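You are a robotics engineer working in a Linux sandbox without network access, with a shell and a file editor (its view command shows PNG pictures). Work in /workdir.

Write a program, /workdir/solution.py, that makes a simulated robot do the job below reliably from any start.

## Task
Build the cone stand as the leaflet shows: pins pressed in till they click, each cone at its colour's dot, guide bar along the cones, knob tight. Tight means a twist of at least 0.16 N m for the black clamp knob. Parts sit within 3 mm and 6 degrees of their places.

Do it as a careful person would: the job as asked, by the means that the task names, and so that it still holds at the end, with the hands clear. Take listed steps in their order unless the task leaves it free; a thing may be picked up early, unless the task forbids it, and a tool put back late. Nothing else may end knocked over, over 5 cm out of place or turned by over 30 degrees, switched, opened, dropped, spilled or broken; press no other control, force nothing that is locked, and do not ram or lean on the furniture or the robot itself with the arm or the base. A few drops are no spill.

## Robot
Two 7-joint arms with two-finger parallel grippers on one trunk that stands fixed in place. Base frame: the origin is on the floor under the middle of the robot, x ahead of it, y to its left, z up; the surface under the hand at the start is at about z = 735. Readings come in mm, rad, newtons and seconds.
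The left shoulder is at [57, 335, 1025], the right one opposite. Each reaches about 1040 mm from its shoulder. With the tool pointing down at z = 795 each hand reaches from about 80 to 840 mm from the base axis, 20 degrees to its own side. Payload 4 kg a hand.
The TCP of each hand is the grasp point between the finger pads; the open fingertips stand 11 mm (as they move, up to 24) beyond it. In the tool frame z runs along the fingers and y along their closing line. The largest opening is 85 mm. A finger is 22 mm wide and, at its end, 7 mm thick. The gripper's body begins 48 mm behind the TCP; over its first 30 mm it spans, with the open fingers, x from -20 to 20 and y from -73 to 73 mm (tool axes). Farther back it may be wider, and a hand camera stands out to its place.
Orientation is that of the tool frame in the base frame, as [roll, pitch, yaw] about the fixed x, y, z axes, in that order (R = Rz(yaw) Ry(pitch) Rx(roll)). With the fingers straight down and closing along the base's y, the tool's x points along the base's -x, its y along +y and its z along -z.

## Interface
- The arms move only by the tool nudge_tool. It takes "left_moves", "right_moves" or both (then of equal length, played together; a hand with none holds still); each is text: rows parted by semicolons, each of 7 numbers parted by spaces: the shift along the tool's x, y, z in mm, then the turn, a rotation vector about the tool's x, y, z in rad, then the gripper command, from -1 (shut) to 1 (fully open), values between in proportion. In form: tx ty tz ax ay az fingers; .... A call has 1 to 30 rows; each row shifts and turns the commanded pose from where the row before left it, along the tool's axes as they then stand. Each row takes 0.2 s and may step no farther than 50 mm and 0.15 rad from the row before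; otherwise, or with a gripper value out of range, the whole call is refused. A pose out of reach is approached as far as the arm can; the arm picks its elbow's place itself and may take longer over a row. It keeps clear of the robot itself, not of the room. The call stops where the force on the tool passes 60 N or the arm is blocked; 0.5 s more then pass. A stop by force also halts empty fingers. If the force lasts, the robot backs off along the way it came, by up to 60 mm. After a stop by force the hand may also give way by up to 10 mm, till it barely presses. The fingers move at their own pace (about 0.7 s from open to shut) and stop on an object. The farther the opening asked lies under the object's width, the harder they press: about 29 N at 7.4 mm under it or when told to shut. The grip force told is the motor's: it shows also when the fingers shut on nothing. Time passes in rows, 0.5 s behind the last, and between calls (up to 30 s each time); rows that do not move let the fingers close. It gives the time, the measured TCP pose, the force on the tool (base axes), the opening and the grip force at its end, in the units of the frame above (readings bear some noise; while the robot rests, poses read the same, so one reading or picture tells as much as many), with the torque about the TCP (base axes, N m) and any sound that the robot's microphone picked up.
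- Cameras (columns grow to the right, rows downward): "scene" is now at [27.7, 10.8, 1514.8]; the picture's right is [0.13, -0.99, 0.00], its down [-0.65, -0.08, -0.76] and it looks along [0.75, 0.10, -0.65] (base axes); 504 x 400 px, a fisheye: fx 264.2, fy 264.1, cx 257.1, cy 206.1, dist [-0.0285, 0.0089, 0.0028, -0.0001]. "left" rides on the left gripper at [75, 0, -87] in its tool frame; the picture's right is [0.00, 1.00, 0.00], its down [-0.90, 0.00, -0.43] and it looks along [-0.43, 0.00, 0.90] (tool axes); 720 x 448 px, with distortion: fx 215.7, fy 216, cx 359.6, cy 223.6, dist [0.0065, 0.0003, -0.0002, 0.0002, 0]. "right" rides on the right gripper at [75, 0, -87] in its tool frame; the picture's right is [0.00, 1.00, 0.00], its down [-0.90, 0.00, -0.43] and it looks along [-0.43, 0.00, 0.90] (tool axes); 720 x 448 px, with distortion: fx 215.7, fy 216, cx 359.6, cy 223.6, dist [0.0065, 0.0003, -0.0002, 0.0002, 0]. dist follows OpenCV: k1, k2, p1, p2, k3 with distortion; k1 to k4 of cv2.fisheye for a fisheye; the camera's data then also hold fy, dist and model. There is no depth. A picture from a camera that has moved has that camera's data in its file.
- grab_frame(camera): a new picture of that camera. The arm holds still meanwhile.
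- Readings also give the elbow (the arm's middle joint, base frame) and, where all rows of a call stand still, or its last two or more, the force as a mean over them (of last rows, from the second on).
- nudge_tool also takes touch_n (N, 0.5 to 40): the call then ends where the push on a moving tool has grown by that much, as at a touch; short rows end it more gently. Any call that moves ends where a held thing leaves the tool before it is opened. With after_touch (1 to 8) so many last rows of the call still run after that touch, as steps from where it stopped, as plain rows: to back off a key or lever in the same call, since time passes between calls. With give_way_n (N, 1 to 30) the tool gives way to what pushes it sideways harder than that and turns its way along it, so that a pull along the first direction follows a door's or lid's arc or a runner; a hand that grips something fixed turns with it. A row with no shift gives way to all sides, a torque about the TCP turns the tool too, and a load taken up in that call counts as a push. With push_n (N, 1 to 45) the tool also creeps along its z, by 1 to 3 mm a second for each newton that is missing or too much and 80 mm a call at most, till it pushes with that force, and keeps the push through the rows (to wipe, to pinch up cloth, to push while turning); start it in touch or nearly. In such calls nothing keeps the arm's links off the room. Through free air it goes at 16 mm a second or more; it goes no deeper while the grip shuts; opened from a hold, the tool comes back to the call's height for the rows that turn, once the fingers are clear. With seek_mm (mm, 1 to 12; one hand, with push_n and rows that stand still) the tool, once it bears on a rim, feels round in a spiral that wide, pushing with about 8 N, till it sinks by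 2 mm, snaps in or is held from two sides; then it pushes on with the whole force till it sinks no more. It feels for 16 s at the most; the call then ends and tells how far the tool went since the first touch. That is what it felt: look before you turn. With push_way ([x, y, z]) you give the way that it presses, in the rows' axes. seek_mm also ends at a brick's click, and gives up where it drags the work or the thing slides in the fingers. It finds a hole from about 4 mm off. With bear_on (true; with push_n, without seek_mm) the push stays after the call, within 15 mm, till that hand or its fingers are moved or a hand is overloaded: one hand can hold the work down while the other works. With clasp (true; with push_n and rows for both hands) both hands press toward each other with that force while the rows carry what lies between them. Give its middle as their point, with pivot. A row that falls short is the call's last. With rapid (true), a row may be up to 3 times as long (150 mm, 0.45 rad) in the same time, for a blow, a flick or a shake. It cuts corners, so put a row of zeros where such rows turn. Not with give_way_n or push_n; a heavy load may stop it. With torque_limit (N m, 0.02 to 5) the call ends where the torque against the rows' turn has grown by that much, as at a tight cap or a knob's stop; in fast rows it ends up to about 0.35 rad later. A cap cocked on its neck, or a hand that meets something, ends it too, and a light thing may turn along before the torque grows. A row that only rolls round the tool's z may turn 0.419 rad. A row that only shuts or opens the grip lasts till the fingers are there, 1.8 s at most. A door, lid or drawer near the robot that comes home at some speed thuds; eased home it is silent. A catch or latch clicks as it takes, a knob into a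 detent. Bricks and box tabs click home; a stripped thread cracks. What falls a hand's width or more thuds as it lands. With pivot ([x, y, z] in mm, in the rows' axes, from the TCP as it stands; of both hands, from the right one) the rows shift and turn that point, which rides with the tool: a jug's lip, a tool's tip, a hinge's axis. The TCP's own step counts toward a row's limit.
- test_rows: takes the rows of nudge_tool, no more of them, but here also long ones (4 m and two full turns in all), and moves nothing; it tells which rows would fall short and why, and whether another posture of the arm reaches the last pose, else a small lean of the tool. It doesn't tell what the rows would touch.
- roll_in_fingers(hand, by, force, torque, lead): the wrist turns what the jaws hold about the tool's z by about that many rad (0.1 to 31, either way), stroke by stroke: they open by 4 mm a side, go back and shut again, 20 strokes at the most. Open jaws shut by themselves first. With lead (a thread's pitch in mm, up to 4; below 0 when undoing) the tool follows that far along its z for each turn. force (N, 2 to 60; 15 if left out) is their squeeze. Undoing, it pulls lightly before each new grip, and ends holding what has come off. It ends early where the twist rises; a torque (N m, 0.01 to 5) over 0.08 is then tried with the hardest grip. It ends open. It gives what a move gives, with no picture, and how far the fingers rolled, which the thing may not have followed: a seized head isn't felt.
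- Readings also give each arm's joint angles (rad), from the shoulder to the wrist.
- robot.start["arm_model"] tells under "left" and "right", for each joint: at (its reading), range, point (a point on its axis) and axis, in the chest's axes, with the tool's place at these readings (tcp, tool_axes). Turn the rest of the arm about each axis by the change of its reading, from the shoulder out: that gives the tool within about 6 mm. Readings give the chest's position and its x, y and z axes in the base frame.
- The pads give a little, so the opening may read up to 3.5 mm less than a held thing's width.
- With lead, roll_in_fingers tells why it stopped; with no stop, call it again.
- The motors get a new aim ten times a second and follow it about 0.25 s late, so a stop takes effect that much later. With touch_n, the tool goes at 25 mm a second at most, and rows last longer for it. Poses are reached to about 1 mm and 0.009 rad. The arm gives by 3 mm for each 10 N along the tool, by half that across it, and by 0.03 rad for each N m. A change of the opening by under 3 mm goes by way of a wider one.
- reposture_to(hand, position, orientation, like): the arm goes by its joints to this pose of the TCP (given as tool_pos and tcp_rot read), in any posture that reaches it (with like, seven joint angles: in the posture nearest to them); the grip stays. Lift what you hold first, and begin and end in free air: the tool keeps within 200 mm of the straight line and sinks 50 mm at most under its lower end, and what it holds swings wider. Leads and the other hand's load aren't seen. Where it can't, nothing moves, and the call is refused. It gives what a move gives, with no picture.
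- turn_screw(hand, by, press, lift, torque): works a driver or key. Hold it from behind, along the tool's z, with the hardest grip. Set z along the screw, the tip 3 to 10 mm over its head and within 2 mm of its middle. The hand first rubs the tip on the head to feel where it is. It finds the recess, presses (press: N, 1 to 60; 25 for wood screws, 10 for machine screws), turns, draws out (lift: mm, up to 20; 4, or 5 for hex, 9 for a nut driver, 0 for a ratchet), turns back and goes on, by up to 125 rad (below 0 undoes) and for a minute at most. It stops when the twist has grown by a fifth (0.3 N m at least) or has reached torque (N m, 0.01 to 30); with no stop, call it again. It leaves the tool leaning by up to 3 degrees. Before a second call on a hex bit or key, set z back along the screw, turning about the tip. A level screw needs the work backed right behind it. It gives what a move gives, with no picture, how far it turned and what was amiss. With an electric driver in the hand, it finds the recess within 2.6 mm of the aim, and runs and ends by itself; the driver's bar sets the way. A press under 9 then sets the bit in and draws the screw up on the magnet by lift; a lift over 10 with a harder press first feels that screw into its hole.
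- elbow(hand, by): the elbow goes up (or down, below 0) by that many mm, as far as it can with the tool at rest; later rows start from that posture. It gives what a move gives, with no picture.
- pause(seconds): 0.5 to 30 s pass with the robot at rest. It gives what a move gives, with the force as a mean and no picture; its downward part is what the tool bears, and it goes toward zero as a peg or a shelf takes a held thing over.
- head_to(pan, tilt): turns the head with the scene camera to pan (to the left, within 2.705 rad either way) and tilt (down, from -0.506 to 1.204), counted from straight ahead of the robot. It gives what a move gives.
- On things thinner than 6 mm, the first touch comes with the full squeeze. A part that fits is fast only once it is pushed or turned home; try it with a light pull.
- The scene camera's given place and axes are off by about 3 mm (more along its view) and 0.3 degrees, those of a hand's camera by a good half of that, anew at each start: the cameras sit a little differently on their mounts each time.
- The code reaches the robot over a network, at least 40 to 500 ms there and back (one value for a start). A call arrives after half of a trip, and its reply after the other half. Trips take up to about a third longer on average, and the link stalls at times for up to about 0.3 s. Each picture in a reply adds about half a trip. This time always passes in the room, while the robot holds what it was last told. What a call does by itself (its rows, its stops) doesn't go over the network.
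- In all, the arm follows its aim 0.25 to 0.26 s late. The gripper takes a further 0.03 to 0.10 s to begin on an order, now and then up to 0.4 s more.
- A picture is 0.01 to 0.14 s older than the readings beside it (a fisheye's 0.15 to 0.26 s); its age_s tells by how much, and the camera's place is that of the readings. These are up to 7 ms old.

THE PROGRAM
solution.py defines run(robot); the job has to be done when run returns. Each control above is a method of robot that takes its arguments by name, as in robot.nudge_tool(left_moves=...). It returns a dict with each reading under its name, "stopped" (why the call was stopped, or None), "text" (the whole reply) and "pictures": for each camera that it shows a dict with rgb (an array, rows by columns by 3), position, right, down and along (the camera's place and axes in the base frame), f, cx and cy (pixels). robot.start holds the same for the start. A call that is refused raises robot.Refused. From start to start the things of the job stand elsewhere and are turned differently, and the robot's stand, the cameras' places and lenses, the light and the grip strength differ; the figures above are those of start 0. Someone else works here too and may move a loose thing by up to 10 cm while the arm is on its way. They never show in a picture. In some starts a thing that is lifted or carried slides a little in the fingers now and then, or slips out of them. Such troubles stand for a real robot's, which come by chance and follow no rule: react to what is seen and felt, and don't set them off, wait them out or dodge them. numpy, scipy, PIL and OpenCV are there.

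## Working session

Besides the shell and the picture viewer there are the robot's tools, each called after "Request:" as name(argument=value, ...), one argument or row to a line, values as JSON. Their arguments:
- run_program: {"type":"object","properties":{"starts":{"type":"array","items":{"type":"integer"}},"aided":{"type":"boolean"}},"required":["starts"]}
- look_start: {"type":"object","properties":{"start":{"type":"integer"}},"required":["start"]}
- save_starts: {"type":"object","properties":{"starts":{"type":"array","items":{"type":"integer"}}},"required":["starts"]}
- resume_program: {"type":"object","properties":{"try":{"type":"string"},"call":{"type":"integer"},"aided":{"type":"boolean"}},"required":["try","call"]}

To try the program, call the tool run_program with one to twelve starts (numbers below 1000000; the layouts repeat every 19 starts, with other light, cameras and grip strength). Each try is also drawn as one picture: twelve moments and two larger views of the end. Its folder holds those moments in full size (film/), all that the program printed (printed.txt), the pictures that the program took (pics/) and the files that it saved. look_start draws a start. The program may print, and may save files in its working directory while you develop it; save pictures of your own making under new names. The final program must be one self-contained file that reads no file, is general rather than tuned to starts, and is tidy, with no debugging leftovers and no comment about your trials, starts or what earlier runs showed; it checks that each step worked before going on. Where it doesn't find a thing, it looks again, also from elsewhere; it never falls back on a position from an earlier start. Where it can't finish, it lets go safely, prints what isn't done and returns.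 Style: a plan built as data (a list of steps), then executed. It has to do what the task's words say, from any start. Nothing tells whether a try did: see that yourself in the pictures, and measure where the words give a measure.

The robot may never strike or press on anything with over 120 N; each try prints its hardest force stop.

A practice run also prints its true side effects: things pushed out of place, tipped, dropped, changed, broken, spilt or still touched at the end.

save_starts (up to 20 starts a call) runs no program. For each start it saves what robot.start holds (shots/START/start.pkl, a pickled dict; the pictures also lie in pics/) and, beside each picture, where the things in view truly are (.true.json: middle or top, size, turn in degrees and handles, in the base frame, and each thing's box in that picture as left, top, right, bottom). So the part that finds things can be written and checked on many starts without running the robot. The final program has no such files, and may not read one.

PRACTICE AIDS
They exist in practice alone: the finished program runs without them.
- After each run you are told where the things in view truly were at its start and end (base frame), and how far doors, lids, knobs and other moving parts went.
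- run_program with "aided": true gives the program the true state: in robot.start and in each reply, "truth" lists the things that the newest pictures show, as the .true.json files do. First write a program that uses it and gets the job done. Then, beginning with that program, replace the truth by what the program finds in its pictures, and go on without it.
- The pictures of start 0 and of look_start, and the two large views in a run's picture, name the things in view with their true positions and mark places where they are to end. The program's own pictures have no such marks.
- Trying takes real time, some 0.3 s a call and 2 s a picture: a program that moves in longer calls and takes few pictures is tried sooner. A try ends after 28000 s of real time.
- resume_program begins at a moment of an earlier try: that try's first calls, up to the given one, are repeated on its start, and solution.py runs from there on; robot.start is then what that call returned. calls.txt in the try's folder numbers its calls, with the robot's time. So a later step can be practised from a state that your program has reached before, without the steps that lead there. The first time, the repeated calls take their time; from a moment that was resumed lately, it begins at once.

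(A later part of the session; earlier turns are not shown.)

```bash
cd /workdir && ls && ls runs | tail -12 && wc -l src/*.py && tail -40 runs/020_start102/log.txt | cut -c1-220
```

```text
__pycache__
a.py
build.sh
dev.py
ds.py
e1.py
ed.py
geo.py
lg.sh
lv.sh
lw.py
mont.py
pics
rp.py
runs
shots
solution.py
src
st.sh
start0
stats.py
t1.py
t2.py
t3.py
t4.py
t5.py
t6.py
t7.py
t8.py
tmp
up.py
xlib.py
019_start31
019_start35
019_start38
019_start51
020_start102
020_start106
020_start107
020_start108
020_start109
020_start111
020_start118
020_start27
  192 src/a_geometry.py
  143 src/b_parts.py
  364 src/c_vision.py
  310 src/d_scene.py
  252 src/e_arm.py
  290 src/f_planner.py
  415 src/g_fitter.py
 1966 total
   233 look left
  held_pose insert d[0. 0. 0.] 0.0 0.61>0.61 [541.  175.6 858.2] t0.1 ERR [-0.   0.6  0.2] t0
  confirm_base True [539.7  40.  751. ] t0.0 h-90.1 ERR [-0.3  0.   0. ] t0 h-90.0 0.84
   234 +1.5 l repost e[-0.2  0.3  0.2] dj0.00 j7=0.7 @[540.2 174.7 866.5] F[ 0.8  0.  -0.5] w34.8/32.8 
   235 +4.8 l rows21 [-0.3  0.  80. ] g0 touch_n=4.5 @[540.1 174.1 798.3] F[-0.6  0.3  1.3] w34.8/32.8 stopped in row 20 (left hand): the force on the tool changed
  lower (0, 0) h0.0 miss [-0.3 -0.2]
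   236 +1.3 l rows2 [0. 0. 0.] g49  @[540.1 174.1 798.3] F[-0.3 -0.5 -0.6] w48.9/0.2 
   237 +3.6 l rows14 [  0.2  -0.5 -68. ] g49 touch_n=8.0 @[540.2 174.6 866.5] F[-0.9  0.5 -0.3] w48.9/0.1 
   238 look left
  confirm_base True [539.5  40.1 751. ] t0.0 h-90.1 ERR [-0.5  0.1  0. ] t0 h-90.0 0.85
  confirm_seated insert True [539.6 174.4 790. ] t0.0 ERR [-0.4  0.4  0. ] t0 0.69 off [-0.2 -0.7  0. ]
== insert at -55 mm call 238 clock 573.2 real 1604
  first_move insert [ 286.8 -270.   756.3] 4.7 right z[-0.1 -2.9 -9.6] x[-7.2 -6.6  2. ]
  first_move insert [ 286.8 -270.   756.3] 4.7 right z[-0.1 -2.9 -9.6] x[-7.2 -6.6  2. ]
   239 +4.1 r rows2 [0. 0. 0.] g49  @[ 313.5 -431.8 1034.6] F[-0.3  0.2 -0.4] w49.3/0.0 
   240 +1.1 l repost e[0.1 0.1 0.4] dj0.02 j7=0.7 @[540.5 174.5 886.4] F[-0.8  0.7  0.4] w48.9/0.0 
   241 +2.1 l repost e[-0.5  0.4 -0.3] dj0.03 j7=0.7 @[454.9 404.1 980.8] F[ 1.   0.4 -0.2] w48.9/0.0 
   242 +2.3 l repost e[-0.2 -0.1  0.2] dj0.12 j7=0.7 @[ 278.8  508.2 1035.2] F[-1.1  0.5 -1.1] w48.9/0.1 
   243 +5.4 r repost e[-0.1 -0.3 -0.3] dj0.12 j7=1.7 @[ 344.1 -345.7  972.7] F[-0.4 -0.6  0.4] w49.3/0.0 
   244 +4.5 r repost e[-0.1 -0.2 -0.3] dj0.36 j7=2.9 @[ 324.5 -223.4  923.3] F[1.1 0.2 0. ] w49.3/0.1 
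   245 +1.9 r repost e[-0.3 -0.1 -0.3] dj0.06 j7=2.9 @[ 278.1 -257.8  826.1] F[-0.6 -0.2  0.3] w49.3/0.1 
   246 look right
  confirm insert True [ 287.1 -270.   756.8] t16.5 ERR [0.1 0.  0.8] t17 0.78
  first_move insert [ 287.1 -270.   756.8] 5.3 right z[-0.8 -2.  -9.8] x[-8.7 -4.6  1.7]
   247 +5.7 r repost e[-0.2  0.  -0.7] dj0.06 j7=2.9 @[ 284.1 -260.2  825. ] F[ 0.2 -0.3  1.4] w49.3/0.1 
   248 +3.5 r rows14 [-9.3  0.  55.1] g49 touch_n=4.5 @[ 288.6 -266.6  770.2] F[-0.2  0.1 -0.6] w49.3/0.0 
   249 look right
  confirm insert True [ 287.2 -270.   757. ] t17.0 ERR [0.2 0.  1. ] t17 0.82
   250 +4.4 r rows2 [0. 0. 0.] g0  @[ 288.3 -266.8  770.4] F[0.3 0.4 1. ] w34.5/32.7 
   251 +3.1 r rows12 [  9.1  -7.9 -54. ] g0 touch_n=8.0 @[ 288.2 -267.5  827. ] F[0.1 0.8 0.3] w34.5/32.7 
!! insert at -55 mm: the right hand has no free way
!! insert at -55 mm: the right hand has no free way
!! insert at -55 mm: the right hand has no free way
!! insert at -55 mm: the right hand has no free way
!! insert at -55 mm: the right hand has no free way
!! insert at -55 mm: the right hand has no free way
!! insert at -55 mm: the right hand has no free way
!! insert at -55 mm: the right hand has no free way
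!! Not done: insert at -55 mm; red cone at its dot; yellow cone at its dot; green cone at its dot; blue cone at its dot; black mast into the base; silver mast into the black one; guide bar onto the mast; knob onto the st
!! clock 611.3 real 1675 cpu 231 MB 280
```

```bash
cd /workdir && cat src/f_planner.py
```

```text
# ---------------------------------------------------------------- grasps and routes

PITCHES = (0, 12, -12, 24, -24, 36, -36, 48, -48, 60, -60, 75, -75, 90, -90, 110, -110, 130, -130)
ROUGH_GRIPS = list(product((0, 8, -8, 20, -20), (0, 0.5, 0.75)))    # slanted, or off the usual place
PLAY, TIGHT_PLAY = 14.0, 5.0    # the fingers open this much wider than a part
CRUISE = 130.0       # least height over the table at which a hand or its load crosses it
HOVER = 20.0         # a part stops this far over the rim that it is to enter
REGRASP_COST = 8.0


@dataclass
class Grasp:
    """A pose of the tool on a part, and the pose in free air from which it is approached."""
    arm: Arm
    pose: np.ndarray
    hover: np.ndarray
    cost: float
    opening: float = FULL_OPENING


@dataclass
class Move:
    """How a part is taken up, and where it is put down for a new grip, if it needs one."""
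    cost: float
    grasp: Grasp
    stage: np.ndarray


class Planner:
    """Chooses hands, grasps and routes that are in reach and clear of the things."""

    def __init__(self, scene, arms):
        self.scene, self.arms = scene, arms

    def berth(self, arm):
        """The spot over which a hand waits while the other works."""
        mat = self.scene.mat
        aside = max(arm.sign * mat.pose[1, 3] + 135, 0) if mat.known else 0
        return arm.shoulder[:2] + (max(300 - 0.45 * aside, 170), arm.sign * aside)

    def trespasses(self, arm, pose):
        """Whether the hand or the wrist would come too near to the waiting arm."""
        ends = apply(pose, [0 * Z, -HAND * Z])[:, :2]
        return any(norm(ends - self.berth(other), axis=1).min() < 230 for other in self.arms if other is not arm)

    def tool_on(self, kind, pose, pitch=0, roll=0):
        """The tool's pose on a part, the fingertips just clear of the floor; None if they miss it."""
        tip = fingertip(kind.width)
        tool = (pose @ shift(z=kind.hold) @ turn(Y * (pitch * DEG + np.pi))
                @ turn(X * roll * DEG) @ shift(z=kind.depth - tip))
        if tool[2, 2] > 0.1 or abs(tool[2, 1]) > 0.36:
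            return None
        tips = apply(tool, corners(22, kind.width, tip) + corners(22, kind.width + 14, tip)
                     + corners(22, kind.width + PLAY + 16, fingertip(kind.width + PLAY)))
        tool = shift(z=max((self.scene.floor(tips) + 1.8 - tips[:, 2]).max(), 0)) @ tool
        x, y, z = apply(inv(tool) @ pose, Z * kind.hold)
        return tool @ shift(y=y) if z < tip - 2 and abs(x) < 9 else None

    def rated(self, thing, tool, lift, arms):
        """The grasp for each arm that can bring the tool there from above."""
        way = unit(Z - tool[:3, 1] * tool[2, 1])
        hover = shift(*way * lift) @ tool
        grasps = []
        for arm in arms:
            postures = [arm.posture(tool), arm.posture(hover)]
            if any(joints is None or abs(joints[4]) > 1.4 for joints in postures) or self.trespasses(arm, hover):
                continue
            strain = max(arm.span(hover) - 700, 0) / 8 + 4 * max(abs(postures[0][6]) - 2.4, 0)
            above = arm.posture(shift(z=max(TABLE_Z + CRUISE + 40 - hover[2, 3], 30)) @ hover)
            strain += 20 * (above is not None and abs(above[4] - postures[0][4]) > 1.4)    # the wrist flips over
            strain += 15 * sum(alike(hover, barred, 25, 20 * DEG) for barred in arm.barred)
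            grasps.append(Grasp(arm, tool, hover, strain + 0.1 * abs(postures[0][6])))
        if not grasps:
            return []
        opening = thing.kind.width + PLAY
        cost = self.crowding(thing, tool, way * lift, opening)
        if cost > 8:
            tight = thing.kind.width + TIGHT_PLAY
            cost, opening = min((cost, opening), (self.crowding(thing, tool, way * lift, tight) + 6, tight))
        cost += 5 * angle_between(tool[:3, 2], -Z) ** 2
        return [replace(grasp, cost=grasp.cost + cost, opening=opening) for grasp in grasps if cost < np.inf]

    def crowding(self, thing, tool, way, opening):
        """A cost for how near the hand comes to other things as it rises that way; endless if it hits one."""
        hand = apply(tool, gripper_points(round(opening)))
        if not self.scene.in_bounds(hand) or hand[norm(hand - tool[:3, 3], axis=1) > 70, 2].min() < TABLE_Z + 12:
            return np.inf
        gap = 14.0
        for rise in np.arange(0, norm(way), 15):
            gap = min(gap, self.scene.gap(hand + unit(way) * rise, [thing]))
            if gap < 0.5:
                return np.inf
        return (14 - gap) ** 2 / 10

    def options(self, thing, pose, lift, grips=((0, 0),)):
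        """The best grasp of a thing in that pose, for each arm and pitch that has one."""
        best = {}
        if self.scene.covering(thing, pose):
            return best
        pose = levelled(thing.kind, pose)
        leeway = 72 * X if thing.name == "bar" else -thing.kind.hold * Z
        for pitch, spin, (roll, off) in product(PITCHES, thing.kind.spins(), grips):
            tool = self.tool_on(thing.kind, pose @ turn(Z * spin) @ shift(*off * leeway), pitch, roll)
            for grasp in self.rated(thing, tool, lift, self.arms) if tool is not None else ():
                grasp.cost += abs(pitch) / 30 + abs(roll) / 2 + 6 * off
                if grasp.cost < best.setdefault((grasp.arm, pitch), grasp).cost:
                    best[grasp.arm, pitch] = grasp
        return best

    def stages(self, thing, tilts=()):
        """Poses in which a thing can be put down on the mat: as it rests, or with one of these tilts."""
        poses = [shift(*spot[:2]) @ pose for spot in self.scene.free_spots(thing, 4)
                 for degrees in thing.kind.rests + tilts if degrees < 180
                 for pose in resting(thing.kind, degrees, spot[2], 45 * DEG)]
        return [pose for pose in poses if self.scene.gap(apply(pose, thing.shape.points), [thing]) > 10]

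    def first_move(self, thing, goal):
        """The cheapest way to bring a thing to the goal or, with no goal, out of the way."""
        starts = self.options(thing, thing.pose, approach(thing))
        ends = {} if goal is None else self.options(thing, goal, thing.kind.entry + HOVER)
        moves = [link(starts, ends)]
        if thing.name == "knob" and tilt(thing.pose) > 10 * DEG:
            moves[0].cost += 10 * REGRASP_COST    # so short a part is gripped crookedly unless it stands
        if moves[0].cost < min(cheapest(starts), REGRASP_COST) + cheapest(ends) + REGRASP_COST:
            return moves[0]
        if cheapest(starts) > REGRASP_COST and not thing.socketed:
            starts = self.options(thing, thing.pose, approach(thing), ROUGH_GRIPS)
        stages = [pose for pose in self.stages(thing) if goal is not None or apart(pose, thing.pose)[0] > 160]
        options = [self.options(thing, pose, 30) for pose in stages]
        onward = [0 if goal is None else REGRASP_COST + link(there, ends).cost for there in options]
        links = np.array([[REGRASP_COST + link(a, b).cost for b in options] for a in options])
        for _ in range(2):
            onward = [min(rest, *(row + onward)) for rest, row in zip(onward, links)]
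        for pose, there, rest in zip(stages, options, onward):
            moves.append(link(starts, there, pose))
            moves[-1].cost += rest
        return min(moves, key=attrgetter("cost"))

    def next_to_move(self, spare, goal):
        """The handiest spare part and the goal, or else a thing that is in the way and no goal, or None."""
        spare = sorted(spare, key=lambda thing: norm(thing.middle - goal[:3, 3]))
        costs = {}
        for thing in spare:
            costs[thing] = self.first_move(thing, goal).cost
            if costs[thing] < REGRASP_COST / 2:
                break
        if min(costs.values()) < np.inf:
            return min(costs, key=costs.get), goal
        places = np.vstack([apply(pose, spare[0].shape.points) for pose in [goal] + [t.pose for t in spare]])
        gaps = {other: other.distance(places).min() for other in self.scene.others() if other.loose}
        for other in sorted(gaps, key=lambda other: gaps[other] + 100 * (other in spare)):
            if gaps[other] < 100 and not other.socketed and self.first_move(other, None).grasp:
                return other, None
        return None

    def from_above(self, thing, poses):
        """The best grasp along a part's axis, in any of these poses."""
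        tools = [self.tool_on(thing.kind, pose @ turn(Z * spin)) for pose in poses for spin in thing.kind.spins()]
        grasps = [grasp for tool in tools if tool is not None
                  for grasp in self.rated(thing, tool, approach(thing), self.arms)]
        if not grasps:
            raise Trouble(f"the {thing.name} can't be reached from above")
        return min(grasps, key=attrgetter("cost"))

    def resting_place(self, arm):
        """Where the hand can best lay down what it holds. A rod held by its end is laid aslant."""
        for tilts in ((), (65,), (50,)):
            choices = [(self.delivery(arm, pose, 30), pose) for pose in self.stages(arm.held, tilts)]
            choices = [(grasp.cost + 10 * tilt(pose), pose) for grasp, pose in choices if grasp]
            if choices:
                return min(choices, key=itemgetter(0))[1]
        raise Trouble(f"there is no room to lay the {arm.held.name} down")

    def delivery(self, arm, goal, lift):
        """The best pose of the hand that puts its part, as it is held, at the goal."""
        thing = arm.held
        goal = levelled(thing.kind, goal)
        grasps = [grasp for spin in thing.kind.spins()
                  for grasp in self.rated(thing, goal @ turn(Z * spin) @ inv(arm.grip), lift, [arm])]
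        return min(grasps, key=lambda grasp: grasp.cost + min(apart(arm.aim, grasp.pose)[1] * 3, 0.7), default=None)

    def slack(self, arm, stops):
        """By how much the hand keeps more room than it needs on its way through these poses."""
        if any(arm.posture(stop) is None for stop in stops[1:]):
            return -np.inf
        body, ignored = arm.body(), [arm.held]
        ends = [(stop[:2, 3], self.scene.gap(apply(stop, body), ignored) - 3) for stop in (stops[0], stops[-1])]
        least = np.inf
        for a, b in pairwise(stops):
            path = arm.path(a, b)
            for count, pose in enumerate(path, 1):
                straight = shift(*(b - a)[:3, 3] * count / len(path)) @ a
                points = apply(pose, body)
                if apart(pose, straight)[0] > 120 or not self.scene.in_bounds(points + (5, 5, 0)):
                    return -np.inf
                wanted = min(18, *(gap + 0.15 * norm(pose[:2, 3] - place) for place, gap in ends))
                least = min(least, self.scene.gap(points, ignored) - wanted)
        return least

    def turning_places(self, arm, spot, poses):
        """Poses high over a spot with the wrist rolled as in the given ones; there it has room to roll."""
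        there = arm.posture(arm.within_reach(shift(*spot, TABLE_Z + 320) @ turn(Z * np.pi) @ DOWN))
        return [arm.pose_at([*there[:6], joints[6]]) for joints in map(arm.posture, poses) if joints is not None]

    def route(self, arm, goal):
        """Poses through which the hand gets to the goal: up, across and down, by a detour if need be."""
        routes, detours = [], (None, self.berth(arm), arm.shoulder[:2] + (400, 0))
        nearby = alike(shift(z=(goal - arm.aim)[2, 3]) @ arm.aim, goal, 45, 25 * DEG)
        heights = [0] * nearby + [CRUISE + extra for extra in range(0, 180, 25)][::-1 if arm.strayed() else 1]
        for spot, height in product(detours, heights):
            first, last = raised(arm, arm.aim, height), raised(arm, goal, height)
            bends = [first, last] if spot is None else [first, *self.turning_places(arm, spot, [first, last]), last]
            stops = [arm.aim]
            for stop in [first] + [pose for a, b in pairwise(bends) for pose in (*between(arm, a, b, height), b)]:
                if not alike(stop, stops[-1], 4, DEG) and not alike(stop, goal, 4, DEG):
                    stops.append(stop)
            routes.append((self.slack(arm, stops + [goal]), stops[1:] + [goal]))
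            if routes[-1][0] >= 0:
                break
        slack, stops = max(routes, key=itemgetter(0))
        if slack < -6:
            raise Trouble(f"the {arm.side} hand has no free way")
        return stops

    def vantage(self, arm, spot, height, yaw):
        """A free pose that looks down on a spot, turned near to that yaw without a long roll of the wrist."""
        roll, spot = arm.reading("joint angles")[6], np.maximum(spot[:2], self.scene.bounds() + 120)
        for lift in (0, 50, 100, 150):
            choices = []
            for change in np.arange(-180, 180, 15) * DEG:
                pose = arm.within_reach(shift(*spot, TABLE_Z + height + lift) @ turn(Z * (yaw + change)) @ DOWN)
                joints, points = arm.posture(pose), apply(pose, arm.body())
                if joints is not None and self.scene.in_bounds(points) and self.scene.gap(points, [arm.held]) > 22:
                    choices.append((abs(change) + 0.7 * (abs(joints[6] - roll) > 4), pose))
            if choices:
                return min(choices, key=itemgetter(0))[1]
        raise Trouble(f"the {arm.side} hand can't get a view from there")


def cheapest(options):
    return min((grasp.cost for grasp in options.values()), default=np.inf)


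def link(starts, ends, stage=None):
    """The cheapest grip that suits both ends of a move."""
    moves = [Move(grasp.cost + ends[key].cost, grasp, stage) for key, grasp in starts.items() if key in ends]
    return min(moves, key=attrgetter("cost"), default=Move(np.inf, None, None))


def lacking(arm, pose, height):
    """How far the hand or its load hangs below that height over the table."""
    return max(TABLE_Z + height - apply(pose, arm.body())[:, 2].min(), 0)


def swung_up(arm, joints, height):
    """The pose of these joint angles, lifted by the shoulder till nothing hangs below that height."""
    while lacking(arm, arm.pose_at(joints), height) and joints[1] > -1:
        joints[1] -= 0.02
    return arm.pose_at(joints)


def raised(arm, pose, height):
    """The pose lifted to that height: straight up if the arm can."""
    above, joints = arm.within_reach(shift(z=lacking(arm, pose, height)) @ pose), arm.posture(pose)
    return above if joints is None or arm.posture(above) is not None else swung_up(arm, joints, height)


def between(arm, first, last, height):
    """Poses that part a long move of the joints into short ones, none below that height."""
    start, end = arm.posture(first), arm.posture(last)
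    if start is None or end is None:
        return []
    count = int(abs(end - start)[:6].max() / 0.8)
    return [swung_up(arm, joints, height) for joints in np.linspace(start, end, count + 2)[1:-1]]


def levelled(kind, pose):
    """The same look of a round part, with its x axis level."""
    if kind.sides:
        return pose
    axis = pose[:3, 2] if tilt(pose) > DEG else X
    return kind.spun_like(pose, turn(Z * np.arctan2(axis[0], -axis[1])) @ turn(X * tilt(pose)))


def approach(thing):
    """From how far above its grasp the hand looks at a thing and comes down on it."""
    grip_z = apply(thing.pose, Z * thing.kind.hold)[2]
    return apply(thing.pose, thing.shape.points)[:, 2].max() - grip_z + thing.kind.depth + 22
```

```bash
cd /workdir && cat rp.py && cat src/e_arm.py
```

```text
# replay helper: load a run's looks with the state at that time
import pickle,glob,json,sys,time
exec(''.join(open(f).read() for f in sorted(glob.glob('/workdir/src/[a-z]_*.py'))))
np.set_printoptions(precision=1,suppress=True,linewidth=200)
class Run:
    def __init__(s,d):
        s.d=d=d if d.startswith('runs') else 'runs/'+d; s.recs=[]; f=open(d+'/rec.pkl','rb')
        while True:
            try: s.recs.append(pickle.load(f))
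            except Exception: break
        s.looks={r['n']:r for r in s.recs if 'hand' in r}
        files=sorted(x for x in glob.glob(d+'/pics/*.png') if '/000_' not in x)
        s.files=dict(zip(sorted(s.looks),files)); s.cache={}
    def rgb(s,n): return cv2.imread(s.files[n])[...,::-1]
    def view(s,n,err=None):
        r=s.looks[n]; i=('right','left').index(r['hand']); a=r['arms'][i]
        c=Camera.__new__(Camera); c.offset=a['offset']; c.error=s.recs[-1]['arms'][i]['error']
        if n not in s.cache: s.cache[n]=View(dict(r['cam'],rgb=s.rgb(n)),c,min(a['width'],85)); s.cache[n].n=n
        return s.cache[n]
    def state(s,n,step=False):
        r=s.looks[n] if not step else [x for x in s.recs if 'step' in x and x['n']==n][0]; sc=Scene()
        for t,(p,k,st,seat,vs) in zip(sc.things,r['things']): t.pose,t.known,t.socketed,t.seat=p,k,st,seat; t.vn=[v for v in vs if v in s.files]
        a=r['arms'][('right','left').index(r.get('hand','right'))]; held=None
        if a['held'] is not None and not step: held=sc.things[a['held']]; held.pose=s.view(n).tool@a['grip']
        return sc,held
def overlay(v,items,box=None,scale=4,pad=25):
    cols=[(0,255,0),(255,0,255),(0,255,255),(255,128,0)]
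    P=[v.project(v.outline(sh,p)[0]) for sh,p in items]
    if box is None:
        A=np.vstack([v.project(apply(p,sh.points)) for sh,p in items]); box=(*np.maximum(A.min(0)-pad,0).astype(int),*np.minimum(A.max(0)+pad,(720,448)).astype(int))
    x0,y0,x1,y1=box; im=cv2.resize(v.rgb[y0:y1,x0:x1,::-1],None,fx=scale,fy=scale,interpolation=cv2.INTER_CUBIC)
    for px,c in zip(P,cols):
        for p in px: cv2.circle(im,tuple(np.rint((p-(x0,y0)+.5)*scale-.5).astype(int).tolist()),1,c,-1)
    return im
def grid(ims,cols,out='tmp/o.png'):
    h=max(i.shape[0] for i in ims); w=max(i.shape[1] for i in ims); rows=-(-len(ims)//cols); G=np.zeros((rows*h,cols*w,3),np.uint8)
    for k,i in enumerate(ims): G[k//cols*h:k//cols*h+i.shape[0],k%cols*w:k%cols*w+i.shape[1]]=i
    cv2.imwrite(out,G)
def planner(R,sc):
    class Rb: pass
    r=Rb(); r.start={f'{h}_{k}':v for h in('left','right') for k,v in(('tool_pos',[400,200 if h=='left' else -200,1050]),('tcp_rot',[np.pi,0,np.pi]),('joint angles',[0]*7))}
    r.start['pictures']={h:json.load(open(f'{R.d}/pics/000_{h}.json')) for h in('left','right')}
    return Planner(sc,[Arm(r,h) for h in('right','left')])
def why(P,arm,goal):
    _s=Planner.slack
    def slack(p,arm,stops): r=_s(p,arm,stops); print('     ',round(r,1),[(s[:3,3].round().tolist(),arm.posture(s) is not None) for s in stops[1:-1]]); return r
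    Planner.slack=slack; print('from',arm.aim[:3,3],arm.posture(arm.aim),'to',goal[:3,3],arm.posture(goal))
    try: P.route(arm,goal)
    except Trouble as e: print(e)
    Planner.slack=_s
def show(specs,cols=2,scale=1,box=None,pad=60):
    ims=[]
    for d,n,name in specs:
        R=Run(d); n=min(R.looks,key=lambda k:abs(k-n)); v=R.view(n); sc,held=R.state(n)
        ts=[held] if held else [t for t in sc.named(name) if t.seat is None and not t.socketed and t.pose is not None]
        b=box
        if box=='c': c=v.project(ts[0].middle[None])[0].astype(int); c=np.clip(c,pad,(720-pad,448-pad)); b=(*(c-pad),*(c+pad))
        im=overlay(v,[(t.shape,t.pose) for t in ts],b or (0,0,720,448),scale); cv2.putText(im,f'{d[-2:]}:{n}',(3,14),0,.5,(0,0,255),1); ims.append(im)
    grid(ims,cols)
Arm.strayed=lambda a:False
# ---------------------------------------------------------------- the arms

DOWN = turn(Y * np.pi)
SHOULDER = np.array([57.0, -335.0, 1025.0])    # the right one; the left arm is its mirror image
UPPER_ARM, FOREARM, HAND = 421.0, 314.0, 309.5
SHORTEST_SPAN, LONGEST_SPAN = 262.0, 724.0     # from shoulder to wrist
JOINT_LIMITS = np.array([1.9, 2.1, 0.1, 2.5, 1.6, 1.95, 2.93])
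TOUCH, STUCK = 4.5, 8.0                        # forces that end a move down and a move up
STUD_LOAD = 0.65                               # half the weight of the silver mast with the bar
MOST_DOUBT = 22.0                              # a part that has slid farther is gripped anew


class Arm:
    """One arm, kept with its elbow up, and what its hand holds."""

    def __init__(self, robot, side):
        self.robot, self.side, self.reply = robot, side, robot.start
        self.sign = 1 if side == "left" else -1
        self.mirror = np.diag([1.0, -self.sign, 1.0, 1.0])
        self.shoulder = apply(self.mirror, SHOULDER)
        self.aim = self.pose
        self.opening = FULL_OPENING
        self.camera = Camera(robot.start["pictures"][side], self.aim[:3, 3])
        self.held, self.grip = None, None    # a thing, and its pose in the tool frame
        self.width = 0.0                     # of that thing, where it is gripped
        self.doubt = 0.0                     # how far it seems to have slid
        self.retreat = None                  # the pose in free air from which it came down
        self.errand = self.aim               # the pose to which it was last sent
        self.barred = []                     # errands that ended in trouble
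        self.sounds = ""

    def reading(self, name):
        return self.reply[f"{self.side}_{name}"]

    @property
    def pose(self):
        pose = shift(*self.reading("tool_pos"))
        pose[:3, :3] = Rotation.from_euler("xyz", self.reading("tcp_rot")).as_matrix()
        return pose

    def heard_click(self):
        return "snap" in self.sounds or "click" in self.sounds

    def body(self):
        """Points on the hand and on what it holds, in the tool frame."""
        if self.held is None:
            return gripper_points(round(self.opening))
        return np.vstack([gripper_points(round(self.held.kind.width)),
                          apply(self.grip, self.held.shape.points)])

    def span(self, pose):
        return norm(apply(pose, -HAND * Z) - self.shoulder)

    def posture(self, pose):
        """The joint angles for a pose, or None if it is out of reach."""
        span = self.span(pose)
        if not SHORTEST_SPAN <= span <= LONGEST_SPAN:
            return None
        pose = self.mirror @ pose @ self.mirror
        x, y, z = apply(pose, -HAND * Z) - SHOULDER
        swing = np.arctan2(y, x)
        bend = np.arccos((span ** 2 - UPPER_ARM ** 2 - FOREARM ** 2) / (2 * UPPER_ARM * FOREARM))
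        lean = np.arccos(z / span) - np.arctan2(FOREARM * np.sin(bend), UPPER_ARM + FOREARM * np.cos(bend))
        wrist = turn(Y * -(lean + bend)) @ turn(Z * -swing) @ pose
        twist = wrapped(np.arctan2(wrist[1, 2], wrist[0, 2]), np.pi)
        wrist = turn(Z * -twist) @ wrist
        flex = np.arctan2(wrist[0, 2], wrist[2, 2])
        roll = wrapped(np.pi - heading(turn(Y * -flex) @ wrist))
        joints = np.array([swing, lean, 0, bend, -twist, flex, roll])
        return joints if np.all(abs(joints) < JOINT_LIMITS) else None

    def pose_at(self, joints):
        swing, lean, _, bend, twist, flex, roll = joints
        pose = (shift(*SHOULDER) @ turn(Z * swing) @ turn(Y * lean) @ shift(z=UPPER_ARM)
                @ turn(Y * bend) @ shift(z=FOREARM) @ turn(Z * -twist)
                @ turn(Y * flex) @ shift(z=HAND) @ turn(Z * (np.pi - roll)))
        return self.mirror @ pose @ self.mirror

    def strayed(self):
        """Whether small steps have led the arm out of its usual posture. The way back takes room."""
        joints = self.posture(self.aim)
        return joints is not None and abs(joints - self.reading("joint angles")).max() > 0.6

    def path(self, first, last):
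        """Poses, short steps apart, that lead from one to another: by the joints if both are in reach."""
        start, end = self.posture(first), self.posture(last)
        way, rotation = (last - first)[:3, 3], turn_vector(inv(first) @ last)
        if start is None or end is None:
            shares = np.linspace(0, 1, int(norm(way) / 20 + norm(rotation) / 0.14) + 3)
            return [shift(*way * share) @ first @ turn(rotation * share) for share in shares[1:]]
        count = int(max(norm(way) / 20 + norm(rotation) / 0.15, abs(end - start).sum() / 0.14)) + 3
        return [self.pose_at(joints) for joints in np.linspace(start, end, count)[1:]]

    def within_reach(self, pose):
        """The pose, moved level toward the shoulder or away from it as far as the arm needs."""
        way = apply(pose, -HAND * Z) - self.shoulder
        span = np.clip(norm(way), SHORTEST_SPAN + 1, LONGEST_SPAN - 1)
        level = way * (1, 1, 0)
        return shift(*unit(level) * (np.sqrt(max(span ** 2 - way[2] ** 2, 0)) - norm(level))) @ pose

    def call(self, control, **arguments):
        """Run one of the robot's controls; gives why it stopped early, or None."""
        try:
            self.reply = getattr(self.robot, control)(**arguments)
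        except self.robot.Refused as refusal:
            raise Trouble(f"the robot refused a move: {refusal}") from refusal
        self.sounds += str(self.reply.get("heard") or "")
        return self.reply["stopped"]

    def arrived(self, goal, stopped):
        """Take stock after a move: where the hand is, and whether it still holds its part."""
        short = not stopped and not alike(self.pose, goal, 7 + norm(self.reading("force")), 3 * DEG)
        self.aim = self.pose if stopped or short else goal
        if self.held and ("left the tool" in (stopped or "") or not self.firm()):
            self.rows(np.zeros((5, 6)))
            if not self.firm():
                self.note_slip()
        if short:
            raise Trouble(f"the {self.side} arm fell short")

    def firm(self):
        return self.gripping() and self.reading("width") > self.width - 3.3

    def note_slip(self):
        """The fingers have closed farther: the part is gone, or hangs by its narrow end."""
        thing, kind = self.held, self.held.kind
        if self.gripping():
            self.grip = self.grip @ shift(z=kind.hold - kind.shape.height)
            self.width, self.doubt = self.reading("width"), np.inf
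            raise Trouble(f"the {thing.name} has slid to its end in the {self.side} hand")
        self.held, thing.pose, thing.known = None, self.pose @ self.grip, False
        raise Trouble(f"the {thing.name} slipped out of the {self.side} hand")

    def gripping(self):
        return self.reading("width") > 3 and self.reading("grasp_force") > 3

    def rows(self, rows, **options):
        fingers = 2 * self.opening / FULL_OPENING - 1
        text = "; ".join(" ".join(f"{value:.4f}" for value in (*row, fingers)) for row in rows)
        return self.call("nudge_tool", **{f"{self.side}_moves": text}, **options)

    def slide(self, *ways, step=4.0, touch=TOUCH):
        """Move along straight lines, till the push grows by `touch`; says whether it did."""
        rows = []
        for way in ways:
            count = int(np.clip(np.ceil(norm(way) / step), 1, 26))
            rows += [[*(way @ self.aim[:3, :3] / count), 0, 0, 0]] * count
        stopped = self.rows(rows, touch_n=touch)
        self.arrived(shift(*sum(ways)) @ self.aim, stopped)
        return bool(stopped)

    def follow(self, poses):
        """Move gently through these poses; gives why it stopped early, or None."""
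        steps = [inv(a) @ b for a, b in pairwise([self.aim, *poses])]
        rows, stopped = [[*step[:3, 3], *turn_vector(step)] for step in steps], None
        for first in range(0, len(rows), 30):
            stopped = stopped or self.rows(rows[first:first + 30], touch_n=STUCK)
        return stopped

    def jump(self, goal):
        """Move through free air: in one go or, where the robot finds no way, in small steps."""
        joints = self.posture(goal)
        small = (np.inf, 26 * DEG) if self.strayed() else (12, 6 * DEG)
        if joints is None or alike(self.aim, goal, *small):
            joints = self.reading("joint angles")
        try:
            stopped = self.call("reposture_to", hand=self.side, position=goal[:3, 3].tolist(),
                                orientation=Rotation.from_matrix(goal[:3, :3]).as_euler("xyz").tolist(),
                                like=[float(angle) for angle in joints])
        except Trouble:
            stopped = self.follow(self.path(self.aim, goal))
        self.arrived(goal, stopped)
        if stopped:
            raise Trouble(f"the {self.side} hand was stopped: {stopped}")

    def spread(self, opening):
        """Open or shut the fingers."""
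        if opening != self.opening:
            self.opening = opening
            self.rows(np.zeros((2, 6)))

    def take(self, thing):
        """Shut the fingers on a thing; they centre it and square it up."""
        kind, opening, seen = thing.kind, self.opening, inv(self.pose) @ thing.pose
        self.spread(0)
        if not self.gripping() or abs(self.reading("width") - kind.width) > 3 + 0.08 * kind.width:
            self.spread(opening)
            thing.known = False
            raise Trouble(f"the fingers didn't get hold of the {thing.name}")
        x, _, z = apply(seen, Z * kind.hold)
        self.grip = shift(x, 0, z) @ turn(Y * np.arctan2(seen[0, 2], seen[2, 2])) @ shift(z=-kind.hold)
        self.held, self.width, self.doubt = thing, self.reading("width"), 0.0
        thing.socketed, thing.views = False, []

    def check_grip(self, view):
        """See how the held part lies in the fingers."""
        pose = held_pose(self.held, view)
        self.doubt += apart(pose, self.held.pose)[0]
        if self.doubt < MOST_DOUBT:
            self.held.pose, self.grip = pose, inv(view.tool) @ pose

    def load(self):
        """The weight that hangs on the hand, as the mean of many noisy readings."""
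        weights = []
        for _ in range(16):
            self.call("pause", seconds=0.5)
            weights.append(-self.reading("force")[2])
        return np.mean(weights)

    def thread_took(self):
        """Try a light pull: a thread that has taken lifts its stud along, which is then set down again."""
        took = self.slide(5 * Z) or self.load() > STUD_LOAD
        if took:
            self.slide(-15 * Z)
        return took

    def ease_off(self):
        if norm(self.reading("force")) > 3:
            self.jump(shift(z=0.2) @ self.pose)

    def release(self, opening):
        self.ease_off()
        thing, self.held = self.held, None
        thing.pose = self.pose @ self.grip
        self.spread(opening)

    def back_off(self):
        """Go straight back to the free air from which the hand came down; a part that is stuck stays."""
        if self.retreat is not None and self.slide((self.retreat - self.aim)[:3, 3], step=5, touch=STUCK):
            if self.held:
                self.release(self.held.kind.width + PLAY)
            self.slide((self.retreat - self.aim)[:3, 3], step=5, touch=2 * STUCK)
            self.retreat = None
            raise Trouble(f"something held the {self.side} hand back")
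        self.retreat = None

    def screw(self, twist):
        """Roll what lies between the fingers till it takes that twist; says whether it did."""
        stopped = None
        for _ in range(6):
            stopped = stopped or self.call("roll_in_fingers", hand=self.side, by=31, force=15, torque=twist, lead=1)
        self.aim, self.opening = self.pose, self.reading("width")
        return "torque asked for" in (stopped or "")

    def look(self):
        picture = self.robot.grab_frame(camera=self.side)["pictures"][self.side]
        view = View(picture, self.camera, min(self.reading("width"), FULL_OPENING))
        if self.held:
            self.held.pose = view.tool @ self.grip
        return view
```

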